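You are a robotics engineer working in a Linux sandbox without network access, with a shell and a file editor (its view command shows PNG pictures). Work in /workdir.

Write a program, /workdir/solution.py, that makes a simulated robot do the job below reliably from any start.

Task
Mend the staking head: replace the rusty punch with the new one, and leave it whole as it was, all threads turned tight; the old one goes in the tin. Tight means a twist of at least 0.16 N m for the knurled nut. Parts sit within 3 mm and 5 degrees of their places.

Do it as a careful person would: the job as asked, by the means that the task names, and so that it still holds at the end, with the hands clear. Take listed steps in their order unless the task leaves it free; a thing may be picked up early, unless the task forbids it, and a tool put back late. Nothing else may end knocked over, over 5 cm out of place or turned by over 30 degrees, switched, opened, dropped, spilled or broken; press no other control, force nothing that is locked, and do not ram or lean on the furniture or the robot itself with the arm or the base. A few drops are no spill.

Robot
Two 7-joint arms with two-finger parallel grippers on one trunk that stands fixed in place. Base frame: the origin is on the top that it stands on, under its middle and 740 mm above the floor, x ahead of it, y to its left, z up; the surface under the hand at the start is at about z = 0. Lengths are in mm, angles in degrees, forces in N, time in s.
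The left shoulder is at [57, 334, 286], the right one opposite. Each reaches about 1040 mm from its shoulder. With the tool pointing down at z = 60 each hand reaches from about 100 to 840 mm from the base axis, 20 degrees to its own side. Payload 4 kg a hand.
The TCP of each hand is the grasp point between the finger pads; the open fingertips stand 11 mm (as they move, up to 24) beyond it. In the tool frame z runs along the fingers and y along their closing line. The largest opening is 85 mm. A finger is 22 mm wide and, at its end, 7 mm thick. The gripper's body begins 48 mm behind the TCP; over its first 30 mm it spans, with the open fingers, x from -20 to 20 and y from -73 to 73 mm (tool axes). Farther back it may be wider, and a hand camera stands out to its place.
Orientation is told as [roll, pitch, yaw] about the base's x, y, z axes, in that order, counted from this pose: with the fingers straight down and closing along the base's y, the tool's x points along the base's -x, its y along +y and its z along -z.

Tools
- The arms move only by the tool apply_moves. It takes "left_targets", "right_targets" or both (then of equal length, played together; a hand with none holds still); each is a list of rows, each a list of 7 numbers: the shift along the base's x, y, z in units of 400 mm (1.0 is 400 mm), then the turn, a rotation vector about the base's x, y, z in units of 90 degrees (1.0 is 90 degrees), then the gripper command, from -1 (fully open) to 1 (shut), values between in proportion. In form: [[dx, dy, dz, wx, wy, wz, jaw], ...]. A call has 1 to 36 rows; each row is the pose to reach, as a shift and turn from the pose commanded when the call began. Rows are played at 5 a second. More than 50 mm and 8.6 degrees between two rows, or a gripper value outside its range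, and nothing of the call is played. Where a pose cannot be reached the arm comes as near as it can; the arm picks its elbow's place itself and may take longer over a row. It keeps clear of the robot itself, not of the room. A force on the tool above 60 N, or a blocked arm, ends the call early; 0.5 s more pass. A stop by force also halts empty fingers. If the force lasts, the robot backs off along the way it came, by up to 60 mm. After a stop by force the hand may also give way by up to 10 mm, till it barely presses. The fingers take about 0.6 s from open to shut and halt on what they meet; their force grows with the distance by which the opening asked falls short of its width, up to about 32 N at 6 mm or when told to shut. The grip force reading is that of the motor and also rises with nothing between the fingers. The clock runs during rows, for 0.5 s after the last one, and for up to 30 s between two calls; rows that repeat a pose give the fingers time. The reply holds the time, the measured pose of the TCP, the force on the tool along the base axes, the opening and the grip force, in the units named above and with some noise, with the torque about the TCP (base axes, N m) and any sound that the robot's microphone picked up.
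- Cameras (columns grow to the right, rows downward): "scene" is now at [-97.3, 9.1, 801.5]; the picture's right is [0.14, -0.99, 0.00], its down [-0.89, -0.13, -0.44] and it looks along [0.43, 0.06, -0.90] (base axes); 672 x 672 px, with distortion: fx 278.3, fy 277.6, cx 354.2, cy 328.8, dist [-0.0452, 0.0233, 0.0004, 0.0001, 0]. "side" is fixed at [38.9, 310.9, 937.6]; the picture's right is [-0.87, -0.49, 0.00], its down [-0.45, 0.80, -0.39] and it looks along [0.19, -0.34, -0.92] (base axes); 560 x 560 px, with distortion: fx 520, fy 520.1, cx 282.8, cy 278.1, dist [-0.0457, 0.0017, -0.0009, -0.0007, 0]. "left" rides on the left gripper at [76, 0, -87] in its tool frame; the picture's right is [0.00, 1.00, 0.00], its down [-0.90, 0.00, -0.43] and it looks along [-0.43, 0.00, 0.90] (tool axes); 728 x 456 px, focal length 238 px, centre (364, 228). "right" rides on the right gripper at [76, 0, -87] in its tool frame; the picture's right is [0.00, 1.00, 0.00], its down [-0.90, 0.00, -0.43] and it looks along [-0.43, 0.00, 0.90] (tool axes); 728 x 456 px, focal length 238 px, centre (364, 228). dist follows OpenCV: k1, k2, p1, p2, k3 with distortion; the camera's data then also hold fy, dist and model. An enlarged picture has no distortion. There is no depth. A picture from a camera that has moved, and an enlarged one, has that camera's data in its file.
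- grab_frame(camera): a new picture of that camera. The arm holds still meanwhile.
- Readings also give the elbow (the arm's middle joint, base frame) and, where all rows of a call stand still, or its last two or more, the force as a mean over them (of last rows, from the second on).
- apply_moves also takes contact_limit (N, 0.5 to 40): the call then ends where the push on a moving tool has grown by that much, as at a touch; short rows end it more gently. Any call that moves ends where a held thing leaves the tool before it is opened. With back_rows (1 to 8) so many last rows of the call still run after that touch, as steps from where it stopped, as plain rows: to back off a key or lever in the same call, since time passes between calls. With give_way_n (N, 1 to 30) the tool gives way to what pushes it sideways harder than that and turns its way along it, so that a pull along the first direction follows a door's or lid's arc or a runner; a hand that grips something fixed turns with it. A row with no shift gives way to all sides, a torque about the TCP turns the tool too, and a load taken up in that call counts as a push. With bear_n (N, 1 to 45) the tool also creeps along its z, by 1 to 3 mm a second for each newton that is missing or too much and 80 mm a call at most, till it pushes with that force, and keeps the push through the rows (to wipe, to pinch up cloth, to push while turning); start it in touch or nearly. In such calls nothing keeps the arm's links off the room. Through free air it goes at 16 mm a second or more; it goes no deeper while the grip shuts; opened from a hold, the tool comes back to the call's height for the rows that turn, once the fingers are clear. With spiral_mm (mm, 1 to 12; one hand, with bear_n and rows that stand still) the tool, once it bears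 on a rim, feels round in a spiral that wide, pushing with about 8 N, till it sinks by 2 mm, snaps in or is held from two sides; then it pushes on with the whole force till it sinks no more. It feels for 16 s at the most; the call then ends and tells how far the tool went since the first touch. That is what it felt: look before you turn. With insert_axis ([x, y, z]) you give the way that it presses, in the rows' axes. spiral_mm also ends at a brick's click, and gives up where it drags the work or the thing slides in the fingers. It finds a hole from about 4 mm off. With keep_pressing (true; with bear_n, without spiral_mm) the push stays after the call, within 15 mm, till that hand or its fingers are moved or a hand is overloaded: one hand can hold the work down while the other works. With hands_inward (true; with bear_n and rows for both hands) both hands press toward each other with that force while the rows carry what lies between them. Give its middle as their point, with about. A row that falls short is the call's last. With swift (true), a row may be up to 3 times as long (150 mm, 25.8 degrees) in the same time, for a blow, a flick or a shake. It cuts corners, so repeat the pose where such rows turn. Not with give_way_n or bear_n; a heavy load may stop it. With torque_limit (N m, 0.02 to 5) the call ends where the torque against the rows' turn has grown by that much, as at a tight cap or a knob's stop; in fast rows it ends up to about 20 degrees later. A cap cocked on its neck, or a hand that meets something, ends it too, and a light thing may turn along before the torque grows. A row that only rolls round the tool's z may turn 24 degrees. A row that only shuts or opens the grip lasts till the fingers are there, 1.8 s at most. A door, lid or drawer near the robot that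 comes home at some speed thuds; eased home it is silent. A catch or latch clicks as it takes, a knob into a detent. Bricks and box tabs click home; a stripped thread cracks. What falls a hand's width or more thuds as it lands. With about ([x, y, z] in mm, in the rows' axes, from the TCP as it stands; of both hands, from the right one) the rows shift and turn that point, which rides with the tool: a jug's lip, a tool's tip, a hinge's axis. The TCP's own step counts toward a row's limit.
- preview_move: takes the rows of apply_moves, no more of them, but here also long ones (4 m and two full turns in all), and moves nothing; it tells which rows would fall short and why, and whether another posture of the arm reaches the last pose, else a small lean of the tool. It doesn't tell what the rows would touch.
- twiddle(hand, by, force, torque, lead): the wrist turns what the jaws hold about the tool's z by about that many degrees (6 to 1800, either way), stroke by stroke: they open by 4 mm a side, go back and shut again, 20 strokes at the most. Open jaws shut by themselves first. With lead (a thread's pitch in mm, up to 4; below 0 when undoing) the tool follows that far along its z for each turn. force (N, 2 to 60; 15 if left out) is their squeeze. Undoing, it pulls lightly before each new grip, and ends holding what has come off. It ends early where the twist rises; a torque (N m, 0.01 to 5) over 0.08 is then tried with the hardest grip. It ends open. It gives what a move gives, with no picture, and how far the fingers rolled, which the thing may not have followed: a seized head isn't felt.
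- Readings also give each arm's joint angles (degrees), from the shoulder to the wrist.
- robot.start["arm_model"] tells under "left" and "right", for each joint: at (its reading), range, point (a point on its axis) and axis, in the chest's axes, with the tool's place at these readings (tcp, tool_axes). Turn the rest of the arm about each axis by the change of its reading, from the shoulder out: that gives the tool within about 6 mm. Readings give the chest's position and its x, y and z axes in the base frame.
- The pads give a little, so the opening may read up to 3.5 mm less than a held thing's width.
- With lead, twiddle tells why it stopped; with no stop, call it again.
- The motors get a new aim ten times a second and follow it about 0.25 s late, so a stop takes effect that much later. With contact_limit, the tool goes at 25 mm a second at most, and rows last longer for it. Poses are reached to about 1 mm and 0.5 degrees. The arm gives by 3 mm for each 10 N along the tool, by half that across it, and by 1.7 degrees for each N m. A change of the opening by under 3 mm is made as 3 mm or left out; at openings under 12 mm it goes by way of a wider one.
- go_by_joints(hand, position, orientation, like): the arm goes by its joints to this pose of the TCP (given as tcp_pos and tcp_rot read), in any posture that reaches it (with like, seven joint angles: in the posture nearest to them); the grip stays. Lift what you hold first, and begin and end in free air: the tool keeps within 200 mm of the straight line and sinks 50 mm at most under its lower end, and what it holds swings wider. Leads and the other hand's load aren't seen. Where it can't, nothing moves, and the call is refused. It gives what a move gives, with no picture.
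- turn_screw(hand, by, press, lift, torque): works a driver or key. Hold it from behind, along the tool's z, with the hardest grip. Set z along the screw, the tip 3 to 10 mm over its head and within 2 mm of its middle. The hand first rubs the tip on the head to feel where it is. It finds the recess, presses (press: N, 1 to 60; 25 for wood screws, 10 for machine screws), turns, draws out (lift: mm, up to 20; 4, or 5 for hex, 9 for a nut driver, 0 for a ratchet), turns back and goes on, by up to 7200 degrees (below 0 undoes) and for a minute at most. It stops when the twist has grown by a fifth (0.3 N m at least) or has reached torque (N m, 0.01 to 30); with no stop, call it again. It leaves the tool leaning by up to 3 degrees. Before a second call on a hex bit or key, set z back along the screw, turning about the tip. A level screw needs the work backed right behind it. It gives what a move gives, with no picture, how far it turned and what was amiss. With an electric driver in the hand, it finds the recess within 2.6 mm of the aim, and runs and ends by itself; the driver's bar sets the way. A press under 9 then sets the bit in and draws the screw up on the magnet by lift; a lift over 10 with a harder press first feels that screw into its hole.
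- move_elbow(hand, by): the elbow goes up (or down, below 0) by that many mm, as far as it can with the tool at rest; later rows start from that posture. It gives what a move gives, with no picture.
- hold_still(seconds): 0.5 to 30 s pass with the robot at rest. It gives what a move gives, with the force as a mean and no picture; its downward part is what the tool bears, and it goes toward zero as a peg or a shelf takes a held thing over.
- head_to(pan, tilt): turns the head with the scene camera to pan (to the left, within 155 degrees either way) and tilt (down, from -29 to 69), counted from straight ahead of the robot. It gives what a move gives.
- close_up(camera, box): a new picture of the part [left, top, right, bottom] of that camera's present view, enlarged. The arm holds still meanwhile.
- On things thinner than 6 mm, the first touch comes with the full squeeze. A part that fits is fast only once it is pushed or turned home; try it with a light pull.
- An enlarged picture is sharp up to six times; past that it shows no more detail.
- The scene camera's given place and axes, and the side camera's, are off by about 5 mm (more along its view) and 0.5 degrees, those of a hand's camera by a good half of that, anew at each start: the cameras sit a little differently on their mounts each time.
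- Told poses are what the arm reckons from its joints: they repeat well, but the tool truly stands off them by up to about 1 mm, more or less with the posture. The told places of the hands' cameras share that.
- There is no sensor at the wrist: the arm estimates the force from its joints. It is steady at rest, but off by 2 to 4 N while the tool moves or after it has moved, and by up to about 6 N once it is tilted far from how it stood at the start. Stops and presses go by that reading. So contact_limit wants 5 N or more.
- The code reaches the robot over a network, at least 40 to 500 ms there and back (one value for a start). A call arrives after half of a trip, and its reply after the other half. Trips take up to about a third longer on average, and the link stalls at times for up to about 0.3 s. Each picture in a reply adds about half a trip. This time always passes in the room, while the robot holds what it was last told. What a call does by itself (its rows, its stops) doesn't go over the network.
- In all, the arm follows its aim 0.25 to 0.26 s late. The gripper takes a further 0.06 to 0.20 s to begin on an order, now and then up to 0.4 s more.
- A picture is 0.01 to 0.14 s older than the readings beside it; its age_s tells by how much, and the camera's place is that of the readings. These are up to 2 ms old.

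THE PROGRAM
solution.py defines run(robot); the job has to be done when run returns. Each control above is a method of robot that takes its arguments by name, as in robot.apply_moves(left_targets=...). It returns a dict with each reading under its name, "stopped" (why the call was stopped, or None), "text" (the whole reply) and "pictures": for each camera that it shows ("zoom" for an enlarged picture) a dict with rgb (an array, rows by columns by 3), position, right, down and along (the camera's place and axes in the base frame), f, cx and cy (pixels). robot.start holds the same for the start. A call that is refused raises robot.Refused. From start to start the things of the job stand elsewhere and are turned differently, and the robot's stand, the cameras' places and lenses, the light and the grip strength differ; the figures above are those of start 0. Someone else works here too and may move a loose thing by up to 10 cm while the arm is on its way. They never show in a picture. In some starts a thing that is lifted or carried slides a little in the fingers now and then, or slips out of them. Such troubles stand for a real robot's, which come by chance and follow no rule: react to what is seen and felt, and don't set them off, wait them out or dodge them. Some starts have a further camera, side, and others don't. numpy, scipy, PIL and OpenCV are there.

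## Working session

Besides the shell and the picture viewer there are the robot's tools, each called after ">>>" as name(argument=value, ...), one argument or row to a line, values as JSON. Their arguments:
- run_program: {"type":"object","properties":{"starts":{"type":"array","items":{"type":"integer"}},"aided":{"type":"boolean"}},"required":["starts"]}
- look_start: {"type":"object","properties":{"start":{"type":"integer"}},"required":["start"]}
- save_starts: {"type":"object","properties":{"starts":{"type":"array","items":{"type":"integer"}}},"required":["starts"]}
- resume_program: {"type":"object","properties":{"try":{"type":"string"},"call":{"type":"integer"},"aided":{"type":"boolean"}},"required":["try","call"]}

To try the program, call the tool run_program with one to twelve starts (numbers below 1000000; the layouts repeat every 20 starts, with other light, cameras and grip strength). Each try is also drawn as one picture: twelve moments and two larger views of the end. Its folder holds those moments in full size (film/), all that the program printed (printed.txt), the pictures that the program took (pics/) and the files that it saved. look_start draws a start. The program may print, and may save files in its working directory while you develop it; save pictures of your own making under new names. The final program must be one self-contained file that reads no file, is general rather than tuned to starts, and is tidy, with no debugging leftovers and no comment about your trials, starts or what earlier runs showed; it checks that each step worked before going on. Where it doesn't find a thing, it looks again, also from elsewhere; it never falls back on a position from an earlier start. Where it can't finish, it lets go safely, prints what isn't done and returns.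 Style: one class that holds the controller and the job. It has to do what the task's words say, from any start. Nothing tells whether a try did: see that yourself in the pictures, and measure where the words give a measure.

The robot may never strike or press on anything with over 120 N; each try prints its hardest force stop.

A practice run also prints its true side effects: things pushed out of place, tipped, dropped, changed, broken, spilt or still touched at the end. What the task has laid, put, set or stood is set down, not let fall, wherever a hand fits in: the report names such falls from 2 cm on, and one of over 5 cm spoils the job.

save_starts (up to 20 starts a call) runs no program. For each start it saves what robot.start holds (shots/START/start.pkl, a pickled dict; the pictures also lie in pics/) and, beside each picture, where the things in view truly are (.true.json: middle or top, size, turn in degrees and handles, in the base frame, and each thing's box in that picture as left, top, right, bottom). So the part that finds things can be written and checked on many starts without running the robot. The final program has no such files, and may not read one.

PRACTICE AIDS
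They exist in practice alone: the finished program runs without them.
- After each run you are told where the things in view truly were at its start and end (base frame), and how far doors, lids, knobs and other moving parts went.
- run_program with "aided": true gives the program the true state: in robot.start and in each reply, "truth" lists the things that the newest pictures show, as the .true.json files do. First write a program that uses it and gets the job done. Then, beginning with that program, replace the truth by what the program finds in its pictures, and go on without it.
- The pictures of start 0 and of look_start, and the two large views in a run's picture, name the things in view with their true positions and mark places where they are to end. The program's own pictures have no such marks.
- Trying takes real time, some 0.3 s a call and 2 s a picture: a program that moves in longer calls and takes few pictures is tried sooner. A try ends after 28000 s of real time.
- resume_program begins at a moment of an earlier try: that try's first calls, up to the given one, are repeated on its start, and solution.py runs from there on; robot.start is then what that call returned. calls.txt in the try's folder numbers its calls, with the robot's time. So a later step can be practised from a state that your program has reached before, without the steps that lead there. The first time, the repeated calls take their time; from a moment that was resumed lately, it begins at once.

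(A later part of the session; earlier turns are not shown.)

```bash
cd /workdir; sed -n 1,420p dev/core.py
```

```text
"""Mend the staking head: swap its rusty punch for the new one and put it together again.

The head camera gives the layout of the bench. The hand cameras place each part by fitting the
edges of its profile to an enlarged picture. Lengths are in mm, angles in degrees, forces in N.

A pose is (middle of a part's base, 3 x 3 axes whose z runs up the part).
A stance is [x, y, z, yaw, pitch] of a tool; a pitch above 0 raises its camera.
"""
from functools import lru_cache
from itertools import product
from types import SimpleNamespace as Record

import cv2
import numpy as np
from scipy.spatial.transform import Rotation

UP = np.array([0.0, 0.0, 1.0])
LEVEL = np.eye(3)

# The hand, in its tool frame.
TOOL_DOWN = np.diag([-1.0, 1.0, -1.0])
WIDE_OPEN, SHUT = 85.0, 1.0
WRIST = 310.0
PAD = Record(half=10.95, length=37.45, rubber=1.62, thick=6.7, corner=4.9)
CAMERA_AT = np.array([76.4, 0.0, -86.9])
CAMERA_AXES = np.array([[0, 1, 0], [-0.9026, 0, -0.4305], [-0.4305, 0, 0.9026]])
PITCH_RANGE = (-36, 66)
ROOMY, SNUG = 19.0, 8.0
CLEAR_HEIGHT = 165.0
PARK_AT = (380.0, 470.0, 380.0)
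PARK_JOINTS = (-23.0, 5.0, 0.0, 88.0, 0.0, 88.0, 0.0)

# Profiles of the round things: (height, radius, whether that ring is a sharp edge).
# The glint is what shows of a lying steel punch, whose flanks mirror the bench.
SHAPES = {name: Record(outer=np.array(outer, float), bore=np.array(bore, float)) for name, outer, bore in (
    ('cap', [(0, 22.55, 1), (82, 22.55, 1), (84, 20.5, 1)], [(0, 20, 1), (80, 20, 0)]),
    ('nut', [(0, 14.4, 1), (8, 14.5, 0), (8, 15, 0), (33, 15, 0), (33, 14.5, 0), (35, 14.5, 1), (36, 13.5, 1)],
     [(0, 11.3, 1), (1.3, 10, 1), (33, 10, 0), (33, 3.85, 0), (36, 3.85, 1)]),
    ('collar', [(0, 7.2, 1), (0.7, 7.9, 1), (10.3, 7.9, 1), (11, 7.2, 1)],
     [(0, 3.5, 1), (1, 2.85, 1), (10, 2.85, 1), (11, 3.5, 1)]),
    ('punch', [(0, 4.7, 1), (0.4, 5, 1), (24, 5, 1), (24, 2.45, 1), (37, 2.5, 0), (39.5, 1.1, 0), (47, 1.1, 1),
               (48, 0.4, 0)], [(0, 0, 0)]),
    ('glint', [(0, 4.7, 0), (0.4, 4, 1), (24, 4, 1), (24, 2, 0), (37, 2, 0), (39.5, 0.9, 0), (47, 0.9, 1), (48, 0.4, 0)],
     [(0, 0, 0)]),
    ('holder', [(66, 18.85, 1), (73, 18.85, 1), (75, 17.4, 1), (75, 6, 0), (82, 6, 0), (82, 9.75, 1),
                (102.8, 9.75, 1), (104, 8.75, 1)], [(94, 5.2, 0), (102.5, 5.2, 1), (104, 6.1, 1)]))}

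# seat: height of the base on the head; rest: the same before it is screwed down; push: force that seats it;
# grip, side_grip: how far the pads stay from the base of the standing and of the lying part;
# slopes: how steeply it may come to lean on an edge when it falls.
CAP, NUT, COLLAR, OLD, NEW = 'guard cap', 'knurled nut', 'brass collar', 'rusty punch', 'new punch'
PARTS = {
    CAP: Record(shape='cap', colour='yellow', length=84, radius=22.5, seat=66, rest=66, push=20,
                grip=42, side_grip=30, slopes=(0.2, 0.6, 1.2, 3)),
    NUT: Record(shape='nut', colour='dark', length=36, radius=15, seat=98, rest=102, push=7,
                grip=2, side_grip=3, slopes=(0.5, 1, 2)),
    COLLAR: Record(shape='collar', colour='brass', length=11, radius=7.9, seat=118, rest=118, push=7,
                   grip=1.6, side_grip=-2, slopes=()),
    OLD: Record(shape='punch', colour='orange', length=48, radius=5, seat=94, rest=94, push=8,
                grip=13, side_grip=5, slopes=(0.36, 0.8))}
PARTS[NEW] = Record(**{**vars(PARTS[OLD]), 'colour': 'grey'})
PLATE_TOP, BODY_TOP, HOLDER_TOP = 14.0, 66.0, 104.0
BLOCK_TOP, BLOCK_FLOOR, TIN_TOP, TIN_FLOOR = 16.0, 6.0, 25.0, 4.0
SEAT_PLAY = 2.6
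THREAD_LEAD, NUT_TORQUE, STROKE = 1.5, 0.3, 100.0

# Ranges of hue, saturation and brightness; the brightness is relative to that of the bench.
COLOURS = {'bench': ((58, 45, 0.3), (96, 255, 9)), 'yellow': ((18, 115, 0.4), (31, 255, 9)),
           'brass': ((14, 90, 0.25), (36, 255, 9)), 'orange': ((3, 95, 0.3), (15, 255, 9)),
           'white': ((0, 0, 1.25), (180, 75, 9)), 'grey': ((0, 0, 0.6), (180, 60, 9)),
           'dark': ((0, 0, 0), (180, 255, 0.55)), 'slate': ((0, 0, 0.1), (180, 110, 1.15))}

# The map of the bench: the x and y of each cell.
CELL = 2.0
MAP = np.stack(np.meshgrid(np.arange(-120, 600, CELL), np.arange(-520, 520, CELL), indexing='ij'), -1)

EDGE_BINS = 12
FIT_OK, FIT_SURE = 0.5, 0.68
ATTEMPTS = 5


class Mender:
    """The controller and the job. A step that fails raises RuntimeError and is begun anew."""

    def __init__(self, robot):
        self.robot = robot
        self.readings = robot.start
        self.lenses = robot.start['pictures']
        chest = np.array(robot.start['chest position'], float)
        self.shoulders = {hand: chest + [*robot.start['arm_model'][hand]['point'][0][:2], 0]
                          for hand in ('left', 'right')}
        self.hand = 'right'
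        self.parked = set()
        self.openings = dict.fromkeys(self.shoulders, WIDE_OPEN)
        self.mounts = {}
        self.held = None
        self.stack = [OLD, COLLAR, NUT, CAP]
        self.places = {}
        self.misses = []
        self.stuck = None
        self.may_stay_in_tin = False
        self.pan = 0
        self.head = self.head_yaw = self.tin = self.block = None
        self.first_view = self.free = self.inside = self.leaflet = self.leaflet_foot = None
        self.scene_error = np.zeros(2)

    # ------------------------------------------------------------------ the job

    def run(self):
        steps = [('find the head, the tin and the new punch', self.find_layout, ())]
        steps += [(f'take off the {part}', self.take_off, (part,)) for part in (CAP, NUT, COLLAR)]
        steps += [(f'put the {OLD} in the tin', self.scrap, ())]
        steps += [(f'fit the {part}', self.put_on, (part,)) for part in (NEW, COLLAR, NUT, CAP)]
        steps += [('take the hands away', self.park_both, ())]
        for index, (title, step, arguments) in enumerate(steps):
            if not self.attempt(title, step, arguments):
                print('Not done:', '; '.join(entry[0] for entry in steps[index:]))
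                self.attempt('take the hands away', self.park_both, ())
                return
        print('The staking head is mended.')

    def attempt(self, title, step, arguments):
        for count in range(ATTEMPTS):
            try:
                if count and self.first_view:
                    self.survey()
                step(*arguments)
                self.stuck = None
                return True
            except RuntimeError as trouble:
                print(f'Trying to {title}: {trouble}.')
                self.let_go()
        return False

    def let_go(self):
        """Leave the hand empty and above everything."""
        try:
            if self.held:
                self.set_down(self.held.part)
        except RuntimeError as trouble:
            print(f'Setting down: {trouble}.')
        try:
            if self.held:
                self.lower(self.stance() * [1, 1, 0, 1, 1], 6)
                self.release()
            self.rise()
        except RuntimeError as trouble:
            print(f'Letting go: {trouble}.')
            self.held = None

    def take_off(self, part):
        self.pick(part)
        self.set_down(part)

    def scrap(self):
        """Lay the old punch in the tin, as flat as the hand can lean there; one that fell in is laid down anew."""
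        if self.in_tin(self.locate(OLD)):
            if self.may_stay_in_tin:
                return
            self.may_stay_in_tin = True
        self.pick(OLD)
        self.may_stay_in_tin = False
        for _ in range(4):
            aim = self.tin.at
            self.go_best([(self.rate(stance, OLD), stance, 0) for stance in self.stances_over(aim, TIN_FLOOR, 0)], 90)
            self.find_tin_from_hand()
            if np.linalg.norm(self.tin.at - aim) < 15:
                break
        else:
            raise RuntimeError('the tin does not stay under the hand')
        options = []
        for pitch in (self.resting_pitch(self.held.pose)[0], 50, 60, -30):
            for stance in self.stances_over(self.tin.at, TIN_FLOOR, pitch):
                pose = self.held_pose(stance)
                options.append((self.rate(stance, OLD) + 100 * abs(pose[1][2, 2]) + 300 * self.stands(pose), stance, 0))
        self.put_down(self.tin.at, TIN_FLOOR, *self.go_best(options, 35)[3:])
        self.may_stay_in_tin = True
        self.look_from_above(np.r_[self.tin.at, TIN_TOP])
        self.find_tin_from_hand()
        if not self.in_tin(self.locate(OLD)):
            raise RuntimeError('the punch is not in the tin')

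    def put_on(self, part):
        for _ in range(5):
            self.pick(part)
            if self.fits_in(self.held):
                break
            self.set_down(part)
        else:
            raise RuntimeError('it cannot be gripped upright')
        self.insert(part)
        if part == NUT:
            self.tighten()
        self.look_from_above(self.head + UP * 120, on_head=True)
        pose = self.see_on_head(part)
        if pose is None or pose[0][2] - self.head[2] > PARTS[part].seat + SEAT_PLAY:
            self.forget(part)
            raise RuntimeError('it does not sit in its place')

    # ------------------------------------------------------------------ handling parts

    def pick(self, part):
        """Grip a part wherever it is and lift it clear."""
        for _ in range(6):
            seen = self.close_in(part)
            if seen is not None:
                break
        else:
            raise RuntimeError(f'the fingers do not get round the {part}')
        grasp, on_head = self.grasp(part, seen, self.tool()), part in self.stack
        if on_head and part == NUT:
            self.unscrew(seen[0][2])
        else:
            self.fingers(0)
        if abs(self.width() - grasp.width + 0.7) > 2.8:
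            self.miss(part, seen, self.stance(), 0.04)
            if not on_head:
                self.forget(part)
            raise RuntimeError(f'the fingers closed to {self.width():.1f} mm, not on the {part}')
        self.forget(part)
        self.held, self.misses = grasp, []
        now = self.stance()
        lift = max(self.stack_top() + 8 - self.lowest(now), 15) if on_head else 15
        if self.move([self.raised(now, lift)], step=4, contact_limit=25):
            self.release()
            raise RuntimeError(f'the {part} does not come free')

    def close_in(self, part):
        """Bring open fingers round a part; return its pose, or None if that has to be tried again."""
        pose = self.locate(part)
        if part not in self.stack and len(self.misses_at(self.middle(part, pose))) % 2 and self.rake(part, pose):
            return None
        lift = self.prism_of(part, pose).top - self.bottom(part, pose) + 48 - PARTS[part].grip * self.stands(pose)
        hover = self.go_with_best_hand(self.grips(part, pose), lift, self.tin.at if part == OLD else self.head,
                                       CLEAR_HEIGHT - self.bottom(part, pose))
        if hover is None:
            if not self.make_room(part, pose):
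                raise RuntimeError(f'neither hand gets to the {part}')
            return None
        seen = self.see_on_head(part, 16) if part in self.stack else self.see_loose(part, pose, 22)
        planned = self.raised(hover, -lift)
        if seen is None:
            self.miss(part, pose, planned, 0.06)
            self.forget(part)
            return None
        self.places[part] = seen
        turn = 0 if self.stands(pose) else self.wrap(self.bearing(seen[1][:, 2]) - self.bearing(pose[1][:, 2]))
        offset = Rotation.from_euler('z', turn, degrees=True).apply(planned[:3] - self.middle(part, pose))
        grip = np.r_[self.middle(part, seen) + offset, planned[3] + turn, planned[4]]
        before, after = (self.clearance(stance, part, self.openings[self.hand]) for stance in (planned, grip))
        if seen[1][:, 2] @ pose[1][:, 2] < 0.8 or (part not in self.stack and after < min(before, 3) - 2):
            return None
        self.move([np.r_[grip[:2], hover[2], grip[3:]]])
        if self.lower(grip, 8, slack=1.5 if part in self.stack else 3.5):
            return seen if part in self.stack else self.see_loose(part, seen, 8) or seen
        self.rise()
        self.miss(part, seen, grip, 0.015)
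        return None

    def make_room(self, part, pose):
        """Take a bigger part away from one that no grip reaches, or push that one out; tell whether either was done."""
        here = self.middle(part, pose)[:2]
        gaps = {other: self.distance(self.prism_of(other, place), here) for other, place in self.places.items()
                if place is not None and other not in self.stack and PARTS[other].radius > PARTS[part].radius}
        if min(gaps.values(), default=np.inf) < 90:
            self.take_off(min(gaps, key=gaps.get))
            return True
        if part in self.stack:
            return False
        if self.rake(part, pose):
            return True
        self.miss(part, pose, np.zeros(5), 0.06)
        self.forget(part)
        return False

    def rake(self, part, pose):
        """Push a cornered part into the open with the shut fingers; tell whether that could be tried."""
        options = [stroke for way in self.ways_out(part, pose) for stroke in self.strokes(part, pose, *way)]
        hover = self.go_with_best_hand(options, 50, way_out=CLEAR_HEIGHT)
        if hover is None:
            return False
        _, start, _, end = min(options, key=lambda option: np.abs(self.raised(option[1], 50) - hover).sum())
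        self.miss(part, pose, start, 0.015)
        self.forget(part)
        point = self.middle(part, pose)
        if self.lower(start, 8, slack=2.5):
            if self.move([end], step=5, contact_limit=10):
                self.move([start], step=10)
            else:
                ahead = self.heading(self.bearing(end - start)) * (PARTS[part].radius + 12)
                point = end[:3] + self.frame(end)[:, 2] * self.tip(SHUT) + ahead
        self.rise()
        if self.look_from_above(point * [1, 1, 0]):
            seen, quality = self.identify(part, point * [1, 1, 0])
            self.places[part] = seen if quality > FIT_SURE - 0.1 else None
        return True

    def ways_out(self, part, pose):
        """The straight pushes that bring a part from a tight place to a roomy one, as (bearing, length, cost)."""
        at = np.r_[self.middle(part, pose)[:2], self.bottom(part, pose) + 1]
        walls, tall = ([prism for prism in self.obstacles(part, from_above=above) if prism.top > at[2] + 3] for above in (0, 1))
        lengths, ways = np.arange(0, 141, 5), []
        if self.gap(at[None], tall, at) > PARTS[part].radius + 35:
            return ways
        for yaw in range(0, 360, 15):
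            path = at + np.outer(lengths, self.heading(yaw))
            gaps, rooms = (np.array([self.gap(point[None], prisms, at) for point in path]) for prisms in (walls, tall))
            blocked = np.minimum.accumulate(gaps) < min(gaps[0], PARTS[part].radius) - 2
            inside = self.on_map(self.inside, path[:, :2])
            cost = 0.4 * lengths + 4 * (45 - rooms).clip(0) + 3 * (80 - inside).clip(0)
            cost[blocked | (rooms < rooms[0] + 10) | (inside < 30)] = np.inf
            if np.isfinite(cost.min()):
                ways.append((yaw, lengths[cost.argmin()], cost.min()))
        return ways

    def strokes(self, part, pose, bearing, way, price):
        """The strokes of the fingers' broad side that push a part along a way, as (cost, start, opening, end)."""
        spec, along, middle = PARTS[part], self.heading(bearing), self.middle(part, pose)
        share = abs(pose[1][:, 2] @ along)
        extent = share * spec.length / 2 + np.sqrt(1 - share ** 2) * spec.radius
        for turn, pitch in product((90, -90), (0, 15, 30, 48, 65, -15, -30)):
            for (cost, stance), lead in product(self.bites(part, pose, bearing + turn, pitch), (20, 55)):
                steps = np.linspace(-extent - lead, way - extent - 8, 7) + (middle - stance[:3]) @ along
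                path, gap = [stance + [*along * step, 0, 0] for step in steps], np.inf
                for index in (3, 0, 6, 1, 2, 4, 5):
                    if gap > -3:
                        gap = min(gap, self.clearance(path[index], part, SHUT, from_above=index in (0, 6)))
                cost += price + lead / 4 + self.cost_of_gap(gap) + self.cost_of_misses(middle, stance)
                yield cost, path[0], SHUT, path[-1]

    def bites(self, part, pose, yaw, pitch):
        """Stances in which the shut fingertips stand across the heavy end of a part, as (cost, stance)."""
        spec, axes = PARTS[part], self.frame([0, 0, 0, yaw, pitch])
        ground = max(self.bottom(part, pose), 0)
        aim = np.r_[(pose[0] + pose[1][:, 2] * min(spec.length / 2, 3 * spec.radius))[:2], ground + min(spec.radius, 8)]
        nose = axes[:, 2] * (self.tip(SHUT) - PAD.corner)
        for aside, up in product(range(-12, 13, 3), (1.8, 4.6) if ground > BLOCK_FLOOR else (1.8,)):
            at = np.r_[(aim - nose + aside * self.heading(yaw))[:2], ground + up + self.pad_reach(axes, SHUT, -UP)]
            x, _, z = (aim - at - nose) @ axes
            bite = PAD.corner - np.hypot(max(abs(x) - PAD.half + PAD.corner, 0), max(z, 0))
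            if bite > -0.4 * spec.radius:
                yield 25 * max(3 - bite, 0) + 5 * up, np.r_[at, yaw, pitch]

    def grips(self, part, pose):
        """The ways to take a part, across or by its ends, straight or leaning, as (cost, stance, opening)."""
        yaws, pitches = range(0, 360, 15), (0, 20, 32, -20, -33)
        if part in self.stack:
            pitches = (0,) if part == NUT else (0, 20, 32)
        elif not self.stands(pose) or self.leans(pose):
            yaws = self.bearing(pose[1][:, 2]) + np.arange(0, 360, 180 if part == CAP or self.leans(pose) else 90)
            pitches = (0, 20, 40, 60, -15, -30)
        elif pose[1][2, 2] < 0:
            pitches = (0, 20, 60, -30)
        return [self.fit_grip(part, pose, self.grip_stance(part, pose, yaw, pitch)) for yaw, pitch in product(yaws, pitches)]

    def fit_grip(self, part, pose, stance):
        """Price a grip; where it is tight, narrow the jaws or take the part nearer to the edge of the pads."""
        grasp = self.grasp(part, pose, (stance[:3], self.frame(stance)))
        turns = self.resting_pitch(grasp.pose)[1]
        regrips = 0 if part == OLD else turns + 0.3 * (not self.fits_in(grasp))
        missed = self.cost_of_misses(self.middle(part, pose), stance)
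        loose = part not in self.stack
        asides = (0, 6, -6) if loose and (turns or self.stands(pose)) else (0,)
        ups = (0, 8.5) if loose and part in (CAP, NUT) else (0,)
        best = (np.inf, stance, WIDE_OPEN)
        for aside, up, slack in product(asides, ups, (ROOMY, SNUG)):
            cost = 200 * regrips + missed + 6 * abs(aside) + 5 * up + 3 * (ROOMY - slack)
            if cost < best[0]:
                shifted = stance + [*aside * self.heading(stance[3]) + UP * up, 0, 0]
                option = (cost + self.crowding(shifted, part, grasp.width + slack), shifted, grasp.width + slack)
                best = min(best, option, key=lambda entry: entry[0])
        return best

    def set_down(self, part):
        """Put the held part on a free spot, as near to upright as the grip allows."""
        pitch, turns = self.resting_pitch(self.held.pose)
        options = []
        for price, spot in self.spots():
            for stance in self.stances_over(spot, 0, pitch):
                cost = price + self.rate(stance, part)
                if turns == 1:
                    cost += self.cost_to_stand_up(part, self.held_pose(stance))
                options.append((cost, stance, 0))
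        hover = self.go_best(options, 25)
        self.put_down(self.middle(part, self.held_pose(hover))[:2], 0, hover[3])

    def cost_to_stand_up(self, part, pose):
        stances = [self.grip_stance(part, pose, self.bearing(pose[1][:, 2]) + turn, pitch)
                   for turn, pitch in ((0, 60), (180, -30))]
        return min(self.crowding(stance, part, 2 * PARTS[part].radius + ROOMY) + self.effort(hand, stance)
                   for hand in self.shoulders for stance in stances)

    def put_down(self, spot, ground, yaw, pitch=None):
        """Lower the held part till it touches, let it go and see how it stays."""
        part = self.held.part
        self.check_hold()
        goal = self.stances_over(spot, ground, self.resting_pitch(self.held.pose)[0] if pitch is None else pitch, [yaw])[0]
        self.move([self.raised(goal, 20)])
        self.lower(self.raised(goal, -8), 6, slack=13)
        if self.stance()[2] > goal[2] + 6:
            self.rise()
            self.free[np.linalg.norm(MAP - spot, axis=2) < 40] = 0
            raise RuntimeError(f'something is under the {part}')
        pose = self.settled(part, self.held_pose(self.stance()), ground)
        self.release()
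        self.move([self.raised(self.stance(), self.prism_of(part, pose).top + 50 - self.lowest(self.stance()))])
        self.places[part] = self.see_loose(part, pose, 16)

    def insert(self, part):
        """Line the held part up with the head, push it home and let it go."""
        spec = PARTS[part]
        for attempt in range(3):
            pitch = self.resting_pitch(self.held.pose)[0]
            options = [(self.rate(stance, part, on_head=True), stance, 0)
                       for stance in self.stances_over(self.head[:2], spec.rest, pitch)]
            aim = self.go_best(options, self.stack_top() + 22 - spec.rest, back=32)
            self.check_hold()
            if not self.find_axis(self.view_of_head(), 8):
                raise RuntimeError('the head is not seen from the hand')
            pitch, turns = self.resting_pitch(self.held.pose)
```

```bash
cd /workdir; sed -n 420,820p dev/core.py
```

```text
            pitch, turns = self.resting_pitch(self.held.pose)
            if turns:
                raise RuntimeError(f'the {part} has turned in the fingers')
            home = self.stances_over(self.head[:2], self.head[2] + spec.rest, pitch, [aim[3]])[0]
            above = self.raised(home, self.stack_top() + 6 - spec.rest)
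            self.move([np.r_[home[:2], aim[2], home[3:]], above], step=10)
            if self.check_hold():
                continue
            self.lower(self.raised(home, -8), spec.push, slack=10.5)
            if self.stance()[2] > home[2] + 4.5 and attempt:
                self.stay(bear_n=spec.push, spiral_mm=4, insert_axis=[0, 0, -1])
            if self.stance()[2] < home[2] + 4.5:
                self.release()
                self.stack.append(part)
                self.places[part] = (self.head + UP * spec.seat, LEVEL)
                return
            self.move([np.r_[self.stance()[:2], aim[2], home[3:]]], step=4)
        raise RuntimeError(f'the {part} does not go in')

    def unscrew(self, height):
        """Undo the nut that sits at a height and end holding it; the last turns go with a light pull."""
        spec, yaw = PARTS[NUT], self.stance()[3]
        if height - self.head[2] < spec.rest - 2:
            reply = self.call('twiddle', hand=self.hand, by=-720, force=30, torque=0.5, lead=-THREAD_LEAD)
            if self.width() < 2 * spec.radius + 2:
                self.openings[self.hand] = 0
                return
            if reply['stopped']:
                raise RuntimeError(f'the nut does not turn ({reply["stopped"]})')
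        grip = self.grip_stance(NUT, (self.head + UP * spec.rest, LEVEL), yaw - STROKE / 2, 0)
        stalls = 0
        for _ in range(14):
            self.fingers(2 * spec.radius + 14)
            self.move([self.stance() + [0, 0, 0, self.turn_toward(grip) / 2, 0], grip])
            self.fingers(0)
            stalls += self.move([self.stance() + [0, 0, 1.5, STROKE, 0]], torque_limit=0.42)
            if not self.move([self.raised(self.stance(), 8)], step=0.6, contact_limit=6):
                return
            if stalls == 3:
                break
        raise RuntimeError('the nut does not come off')

    def tighten(self):
        """Screw the nut down till the twist rises, and rises again at once in a new grip."""
        spec = PARTS[NUT]
        self.move([self.grip_stance(NUT, (self.head + UP * spec.rest, LEVEL), self.stance()[3], 0)], step=5)
        for _ in range(6):
            reply = self.call('twiddle', hand=self.hand, by=1800, force=20, torque=NUT_TORQUE, lead=THREAD_LEAD)
            if reply['stopped'] and 'rose to the torque' not in reply['stopped']:
                break
            if reply['stopped'] and float(reply['fingers rolled']) < 45:
                self.fingers(2 * spec.radius + ROOMY)
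                return
        self.fingers(2 * spec.radius + ROOMY)
        raise RuntimeError(f'the nut is not tight ({reply["stopped"] or "it keeps turning"})')

    def release(self):
        width, self.held = self.held.width, None
        self.fingers(width + ROOMY)

    def miss(self, part, pose, stance, doubt):
        """Note a stance that has been tried in vain, and how much that speaks against the part being there."""
        self.misses.append(Record(at=self.middle(part, pose)[:2], stance=stance, doubt=doubt))

    def misses_at(self, point):
        return [miss for miss in self.misses if np.linalg.norm(miss.at - point[:2]) < 20]

    def cost_of_misses(self, point, stance):
        changes = [self.wrap(miss.stance - stance)[3:] for miss in self.misses_at(point)]
        return sum(150 * (abs(self.wrap(2 * change[0])) < 70) + 150 * (abs(change).max() < 12) for change in changes)

    def forget(self, part):
        """A part is no longer where it was known to be."""
        self.places[part] = None
        if part in self.stack:
            self.stack.remove(part)

    def locate(self, part):
        if part in self.stack:
            return self.places.get(part) or (self.head + UP * PARTS[part].seat, LEVEL)
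        if self.places.get(part) is None:
            self.places[part] = self.search(part)
        return self.places[part]

    def in_tin(self, pose):
        return self.distance(self.tin, self.middle(OLD, pose)[:2]) < -5 and pose[0][2] < TIN_TOP + 30

    # ------------------------------------------------------------------ geometry of grips

    @staticmethod
    def frame(stance):
        return Rotation.from_euler('yz', [stance[4], stance[3]], degrees=True).as_matrix() @ TOOL_DOWN

    @staticmethod
    def raised(stance, by):
        return stance + [0, 0, by, 0, 0]

    @staticmethod
    def wrap(angle):
        return (angle + 180) % 360 - 180

    @staticmethod
    def heading(yaw):
        return np.array([np.cos(np.radians(yaw)), np.sin(np.radians(yaw)), 0])

    @staticmethod
    def bearing(direction):
        return np.degrees(np.arctan2(direction[1], direction[0]))

    @staticmethod
    def stands(pose):
        return abs(pose[1][2, 2]) > 0.7

    @staticmethod
    def leans(pose):
        return 0.14 < abs(pose[1][2, 2]) < 0.97

    @staticmethod
    def axes_along(axis):
        z = axis / np.linalg.norm(axis)
        x = np.cross(LEVEL[np.abs(z).argmin()], z)
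        x /= np.linalg.norm(x)
        return np.column_stack([x, np.cross(z, x), z])

    @staticmethod
    def turned(pose, pivot, axis, angles):
        return [(pivot + turn @ (pose[0] - pivot), turn @ pose[1])
                for turn in Rotation.from_rotvec(np.outer(angles, axis), degrees=True).as_matrix()]

    @staticmethod
    def tip(width):
        """How far the fingertips stand beyond the TCP: they swing on 57.5 mm links."""
        return -33.3 + np.sqrt(57.5 ** 2 - (width / 2 - 5.6) ** 2)

    @staticmethod
    def middle(part, pose):
        return pose[0] + pose[1][:, 2] * PARTS[part].length / 2

    @staticmethod
    def resting_pitch(in_tool):
        """The pitch to set a held part down with, and how many quarter turns that leaves it from upright."""
        axis = in_tool[1][:, 2]
        if abs(axis[1]) > 0.7:
            return 0, 1
        upright = np.degrees(np.arctan2(axis[0], -axis[2]))
        for quarters in (0, 1, -1, 2):
            pitch = Mender.wrap(upright + 90 * quarters)
            if PITCH_RANGE[0] <= pitch <= PITCH_RANGE[1]:
                return pitch, abs(quarters)

    def pad_reach(self, axes, width, direction):
        """How far the pads stand out from the TCP in a direction."""
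        along = direction @ axes
        return ((PAD.half - PAD.corner) * abs(along[0]) + (self.tip(width) - PAD.corner) * along[2] + PAD.corner)

    def grasp(self, part, pose, tool):
        """How a part sits in a tool once the jaws have centred and squared it."""
        spec, axis = PARTS[part], pose[1][:, 2] @ tool[1]
        by_ends = abs(axis[1]) > 0.7
        axes = self.axes_along(axis * ([0, 1, 0] if by_ends else [1, 0, 1]))
        middle = (self.middle(part, pose) - tool[0]) @ tool[1] * [1, 0, 1]
        return Record(part=part, pose=(middle - axes[:, 2] * spec.length / 2, axes),
                      width=spec.length if by_ends else 2 * spec.radius)

    def fits_in(self, grasp):
        """Whether a part can go on the head as it is held."""
        pitch, turns = self.resting_pitch(grasp.pose)
        return turns == 0 and -15 < pitch < 40

    def grip_stance(self, part, pose, yaw, pitch):
        spec, axis, middle = PARTS[part], pose[1][:, 2], self.middle(part, pose)
        axes = self.frame([0, 0, 0, yaw, pitch])
        by_ends = abs(axis @ axes[:, 1]) > 0.7
        width = spec.length if by_ends else 2 * spec.radius
        if self.stands(pose) or by_ends:
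            corner = np.clip(-pitch / 30, -1, 1) * (PAD.half - PAD.corner)
            at = np.r_[(middle - axes @ [corner, 0, self.tip(width) - PAD.corner])[:2], middle[2]]
        else:
            at = pose[0] + axis * (spec.side_grip + self.pad_reach(axes, width, -axis))
        low = spec.grip - spec.length / 2 if self.stands(pose) else max(1.5 - spec.radius, -12)
        return np.r_[at + UP * (low + self.pad_reach(axes, width, -UP)), yaw, pitch]

    def held_pose(self, stance):
        axes = self.frame(stance)
        return stance[:3] + axes @ self.held.pose[0], axes @ self.held.pose[1]

    def bottom(self, part, pose):
        spec, rise = PARTS[part], pose[1][2, 2]
        return pose[0][2] + min(rise, 0) * spec.length - spec.radius * np.sqrt(max(1 - rise ** 2, 0))

    def settled(self, part, pose, ground):
        """The pose in which a part comes to rest when it is let go just above the ground."""
        spec, standing = PARTS[part], self.stands(pose) and not self.leans(pose)
        axes = self.axes_along(pose[1][:, 2] * ([0, 0, 1] if standing else [1, 1, 0]))
        middle = np.r_[self.middle(part, pose)[:2], ground + (spec.length / 2 if standing else spec.radius)]
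        return middle - axes[:, 2] * spec.length / 2, axes

    def lowest(self, stance):
        """The height of the lowest point of the hand and of what it holds."""
        low = stance[2] - self.pad_reach(self.frame(stance), self.held.width if self.held else 20, -UP)
        return min(low, self.bottom(self.held.part, self.held_pose(stance))) if self.held else low

    def stances_over(self, spot, ground, pitch, yaws=range(0, 360, 20)):
        """Stances in which the held part rests on the ground with its middle over a spot."""
        stances = []
        for yaw in yaws:
            stance = np.array([0, 0, 0, yaw, pitch], float)
            middle = self.middle(self.held.part, self.held_pose(stance))
            stances.append(stance + [*(spot - middle[:2]), ground - self.lowest(stance), 0, 0])
        return stances

    # ------------------------------------------------------------------ room to work

    @staticmethod
    def prism(at, top, half=(0, 0), radius=0, yaw=0, base=-np.inf):
        c, s = np.cos(np.radians(yaw)), np.sin(np.radians(yaw))
        return Record(at=np.array(at[:2], float), base=base, top=top, half=np.array(half, float), radius=radius,
                      axes=np.array([[c, -s], [s, c]]))

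    @staticmethod
    def distance(prism, xy):
        """Signed distance from the footprint of a prism."""
        q = np.abs((xy - prism.at) @ prism.axes) - prism.half
        return np.linalg.norm(q.clip(0), axis=-1) + q.max(-1).clip(None, 0) - prism.radius

    @staticmethod
    def on_map(layer, xy):
        index = np.clip(np.round((xy - MAP[0, 0]) / CELL).astype(int), 0, np.array(layer.shape) - 1)
        return layer[index[..., 0], index[..., 1]]

    def prism_of(self, part, pose):
        spec, axis, middle = PARTS[part], pose[1][:, 2], self.middle(part, pose)
        if self.stands(pose):
            return self.prism(middle, middle[2] + spec.length / 2, radius=spec.radius)
        return self.prism(middle, middle[2] + spec.radius, (spec.length / 2, spec.radius), yaw=self.bearing(axis))

    def stack_top(self):
        return max([HOLDER_TOP] + [PARTS[part].seat + PARTS[part].length for part in self.stack])

    def platforms(self):
        """Flat tops that a part can lie on, besides the bench."""
        floor = Record(**{**vars(self.tin), 'top': TIN_FLOOR})
        return [self.prism(self.head, PLATE_TOP, (60, 60), yaw=self.head_yaw), self.block, floor]

    def head_fittings(self):
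        """The body of the head and the screws in its plate."""
        screws = [self.head + 61 * self.heading(self.head_yaw + turn) for turn in range(45, 360, 90)]
        return [self.prism(self.head, BODY_TOP, (26, 26), yaw=self.head_yaw)] + [
            self.prism(at, PLATE_TOP + 3, radius=7) for at in screws]

    def obstacles(self, but=None, on_head=False, from_above=True):
        """All that is in the way; for a hand that comes from above, so is the space under the mast's bracket."""
        ahead, base = self.heading(self.pan), -np.inf if from_above else 84
        mast = [self.prism((0, 0), 47, radius=48), self.prism((0, 0), 112, (34, 34)),
                self.prism(35 * ahead, 112, (40, 27), yaw=self.pan, base=base),
                self.prism(-65 * ahead, 900, radius=55, base=base)]
        prisms = self.platforms() + self.head_fittings() + mast + [self.tin]
        prisms += [self.prism(shoulder, 420, radius=55) for shoulder in self.shoulders.values()]
        if not on_head:
            prisms += [self.prism(self.head, 75, radius=19), self.prism(self.head, self.stack_top(), radius=max(
                [10] + [PARTS[part].radius for part in self.stack]))]
        return prisms + [self.prism_of(part, pose) for part, pose in self.places.items()
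                         if pose is not None and part != but and part not in self.stack]

    @staticmethod
    @lru_cache
    def hand_points(opening):
        """Points on the fingers, the links, the camera and the wrist, in the tool frame."""
        z, y = Mender.tip(opening), opening / 2
        boxes = (((-11, y, z - 36), (11, y + 7, z - 1)), ((-7, y + 13, z - 36), (7, y + 13, z - 7)),
                 ((-15, y, z - 36), (15, y + 24, z - 36)), ((-20, 5, z - 50), (20, 58 + 0.2 * opening, z - 50)),
                 ((-20, 5, -80), (20, 58 + 0.2 * opening, -80)), ((60, 6, -120), (100, 18, -76)),
                 ((40, 6, -115), (80, 46, -115)))
        points = [np.stack(np.meshgrid(*[np.linspace(a, b, int(np.ceil((b - a) / 11)) + 1) for a, b in zip(*box)]),
                           -1).reshape(-1, 3) for box in boxes]
        backs = [*range(75, 150, 9), *range(150, 350, 25)]
        points += [[44 * Mender.heading(yaw) - UP * back for yaw in range(0, 181, 15) for back in backs]]
        points = np.vstack(points)
        return np.vstack([points, points * [1, -1, 1]])

    def gap(self, points, prisms, at):
        """The least distance of points from the prisms and the leaflet; the tin is hollow for work at a place in it."""
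        over_slope = 0.45 * points[:, 2] - 0.9 * (np.abs(points[:, 0]) - self.leaflet_foot) - 12
        gaps = [np.max([self.on_map(self.leaflet, points[:, :2]) - 4, points[:, 2] - 275, over_slope], 0).min()]
        for prism in prisms:
            flat = self.distance(prism, points[:, :2])
            if prism is self.tin and self.distance(prism, at[:2]) < 0:
                flat = np.abs(flat - 9) - 12
            gaps.append(np.max([flat, points[:, 2] - prism.top, prism.base - points[:, 2]], 0).min())
        return min(gaps)

    def clearance(self, stance, part, opening, on_head=False, from_above=True):
        floor = self.lowest(stance)
        prisms = [prism for prism in self.obstacles(part, on_head or part in self.stack, from_above) if prism.top > floor + 0.3]
        return self.gap(stance[:3] + self.hand_points(opening) @ self.frame(stance).T, prisms, stance)

    def strain(self, hand, stance):
        """How far the wrist is outside the comfortable range from its shoulder and from the mast."""
        wrist = stance[:3] - WRIST * self.frame(stance)[:, 2]
        span = np.linalg.norm(wrist - self.shoulders[hand])
        return max(300 - span, span - 600, 0) + 200 * (span < 250 or span > 715) + max(120 - np.hypot(*wrist[:2]), 0)

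    def easy_yaw(self, hand, at):
        """The yaw that leaves the last joint in the middle of its range."""
        return self.bearing(self.shoulders[hand][:2] - at[:2])

    def crowding(self, stance, part, opening, on_head=False):
        """The cost of a stance by how near the hand comes to other things."""
        return self.cost_of_gap(self.clearance(stance, part, opening, on_head))

    @staticmethod
    def cost_of_gap(gap):
        return 2 * max(30 - gap, 0) + 10 * max(6 - gap, 0) + 80 * max(1 - gap, 0) if gap > -3 else np.inf

    def effort(self, hand, stance):
        """The cost of a stance by how far it leans, twists and strains an arm."""
        twist = abs(self.wrap(stance[3] - self.easy_yaw(hand, stance)))
        return max(0.7 * stance[4], -1.6 * stance[4]) + 0.1 * twist + max(twist - 130, 0) + 0.6 * self.strain(hand, stance)

    def rate(self, stance, part=None, on_head=False):
        """The whole cost of a stance for the working hand, with room to let go."""
        opening = self.held.width + ROOMY if self.held else WIDE_OPEN
        return self.crowding(stance, part, opening, on_head) + self.effort(self.hand, stance)

    def spots(self):
        """Free places on the bench, well off its edges, near the head and in reach, each with its cost."""
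        xy = MAP[::5, ::5].reshape(-1, 2)
        room = np.min([self.on_map(self.free, xy)] + [self.distance(prism, xy) for prism in self.obstacles()], 0)
        span = np.linalg.norm(xy - self.shoulders[self.hand][:2], axis=1)
        way = np.linalg.norm(xy - self.head[:2], axis=1)
        wants = ((2, 65 - room), (0.3, 100 - room), (0.5, 150 - self.on_map(self.inside, xy)), (0.1, way), (0.5, way - 300),
                 (0.5, 300 - span), (0.5, span - 600), (0.5, 120 - xy[:, 0]), (0.4, 210 - np.linalg.norm(xy, axis=1)))
        cost = sum(weight * lack.clip(0) for weight, lack in wants)
        cost[(room < 28) | (xy[:, 0] < 50)] = np.inf
        spots = []
        while len(spots) < 8 and np.isfinite(cost.min()):
            spots.append((cost.min(), xy[cost.argmin()]))
            cost[np.linalg.norm(xy - spots[-1][1], axis=1) < 40] = np.inf
        return spots

    # ------------------------------------------------------------------ motion

    def call(self, name, **arguments):
        try:
            reply = getattr(self.robot, name)(**arguments)
        except self.robot.Refused as refusal:
            raise RuntimeError(f'{name} was refused: {refusal}') from refusal
        if 'left_tcp_pos' in reply:
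            self.readings = reply
        if self.held and ('left the tool' in (reply['stopped'] or '') or self.width() < 1.5):
            part, self.held = self.held.part, None
            self.call('hold_still', seconds=2)
            raise RuntimeError(f'the {part} left the fingers')
        return reply

    def width(self):
        return self.readings[f'{self.hand}_grip_width']

    def stance(self):
        _, pitch, yaw = self.readings[f'{self.hand}_tcp_rot']
        return np.array([*self.readings[f'{self.hand}_tcp_pos'], yaw, pitch], float)

    def tool(self):
        turn = Rotation.from_euler('xyz', self.readings[f'{self.hand}_tcp_rot'], degrees=True)
        return self.stance()[:3], turn.as_matrix() @ TOOL_DOWN

    def between(self, goals, step, turn):
        """Stances from the present one through the goals, each yaw reached by the shorter way."""
        path = [self.stance()]
        for goal in goals:
            change = goal - path[-1]
            change[3] = self.wrap(change[3])
            count = int(max(np.linalg.norm(change[:3]) / step, np.linalg.norm(change[3:]) / turn)) + 1
            path += list(path[-1] + np.outer(np.arange(1, count + 1) / count, change))
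        return path[1:]

    def rows(self, path):
        origin, axes = self.tool()
        jaw = 1 - 2 * self.openings[self.hand] / WIDE_OPEN
        return {f'{self.hand}_targets': [
            np.r_[(stance[:3] - origin) / 400,
                  Rotation.from_matrix(self.frame(stance) @ axes.T).as_rotvec(degrees=True) / 90, jaw].tolist()
            for stance in path]}

    def move(self, goals, step=40, must_reach=True, **options):
        """Go through the goals; tell whether the move ended early, at a touch or at the end of the arm's reach."""
        self.parked.discard(self.hand)
        path = self.between(goals, step, 7.5)
        while path:
            count = 36 if np.ptp([stance[3] for stance in path[:36]]) < 160 else 22
            rows, path = path[:count], path[count:]
            stopped = self.call('apply_moves', **self.rows(rows), **options)['stopped']
            short = np.linalg.norm(self.stance()[:3] - rows[-1][:3]) > 12
            if (stopped and options) or (short and not stopped and not must_reach):
                return True
            if stopped or short:
                raise RuntimeError(f'the {self.hand} arm stopped short ({stopped or "out of reach"})')
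        return False

    def lower(self, goal, force, slack=1.5):
        """Go straight down till a touch; tell whether it got to within the slack of the goal."""
```

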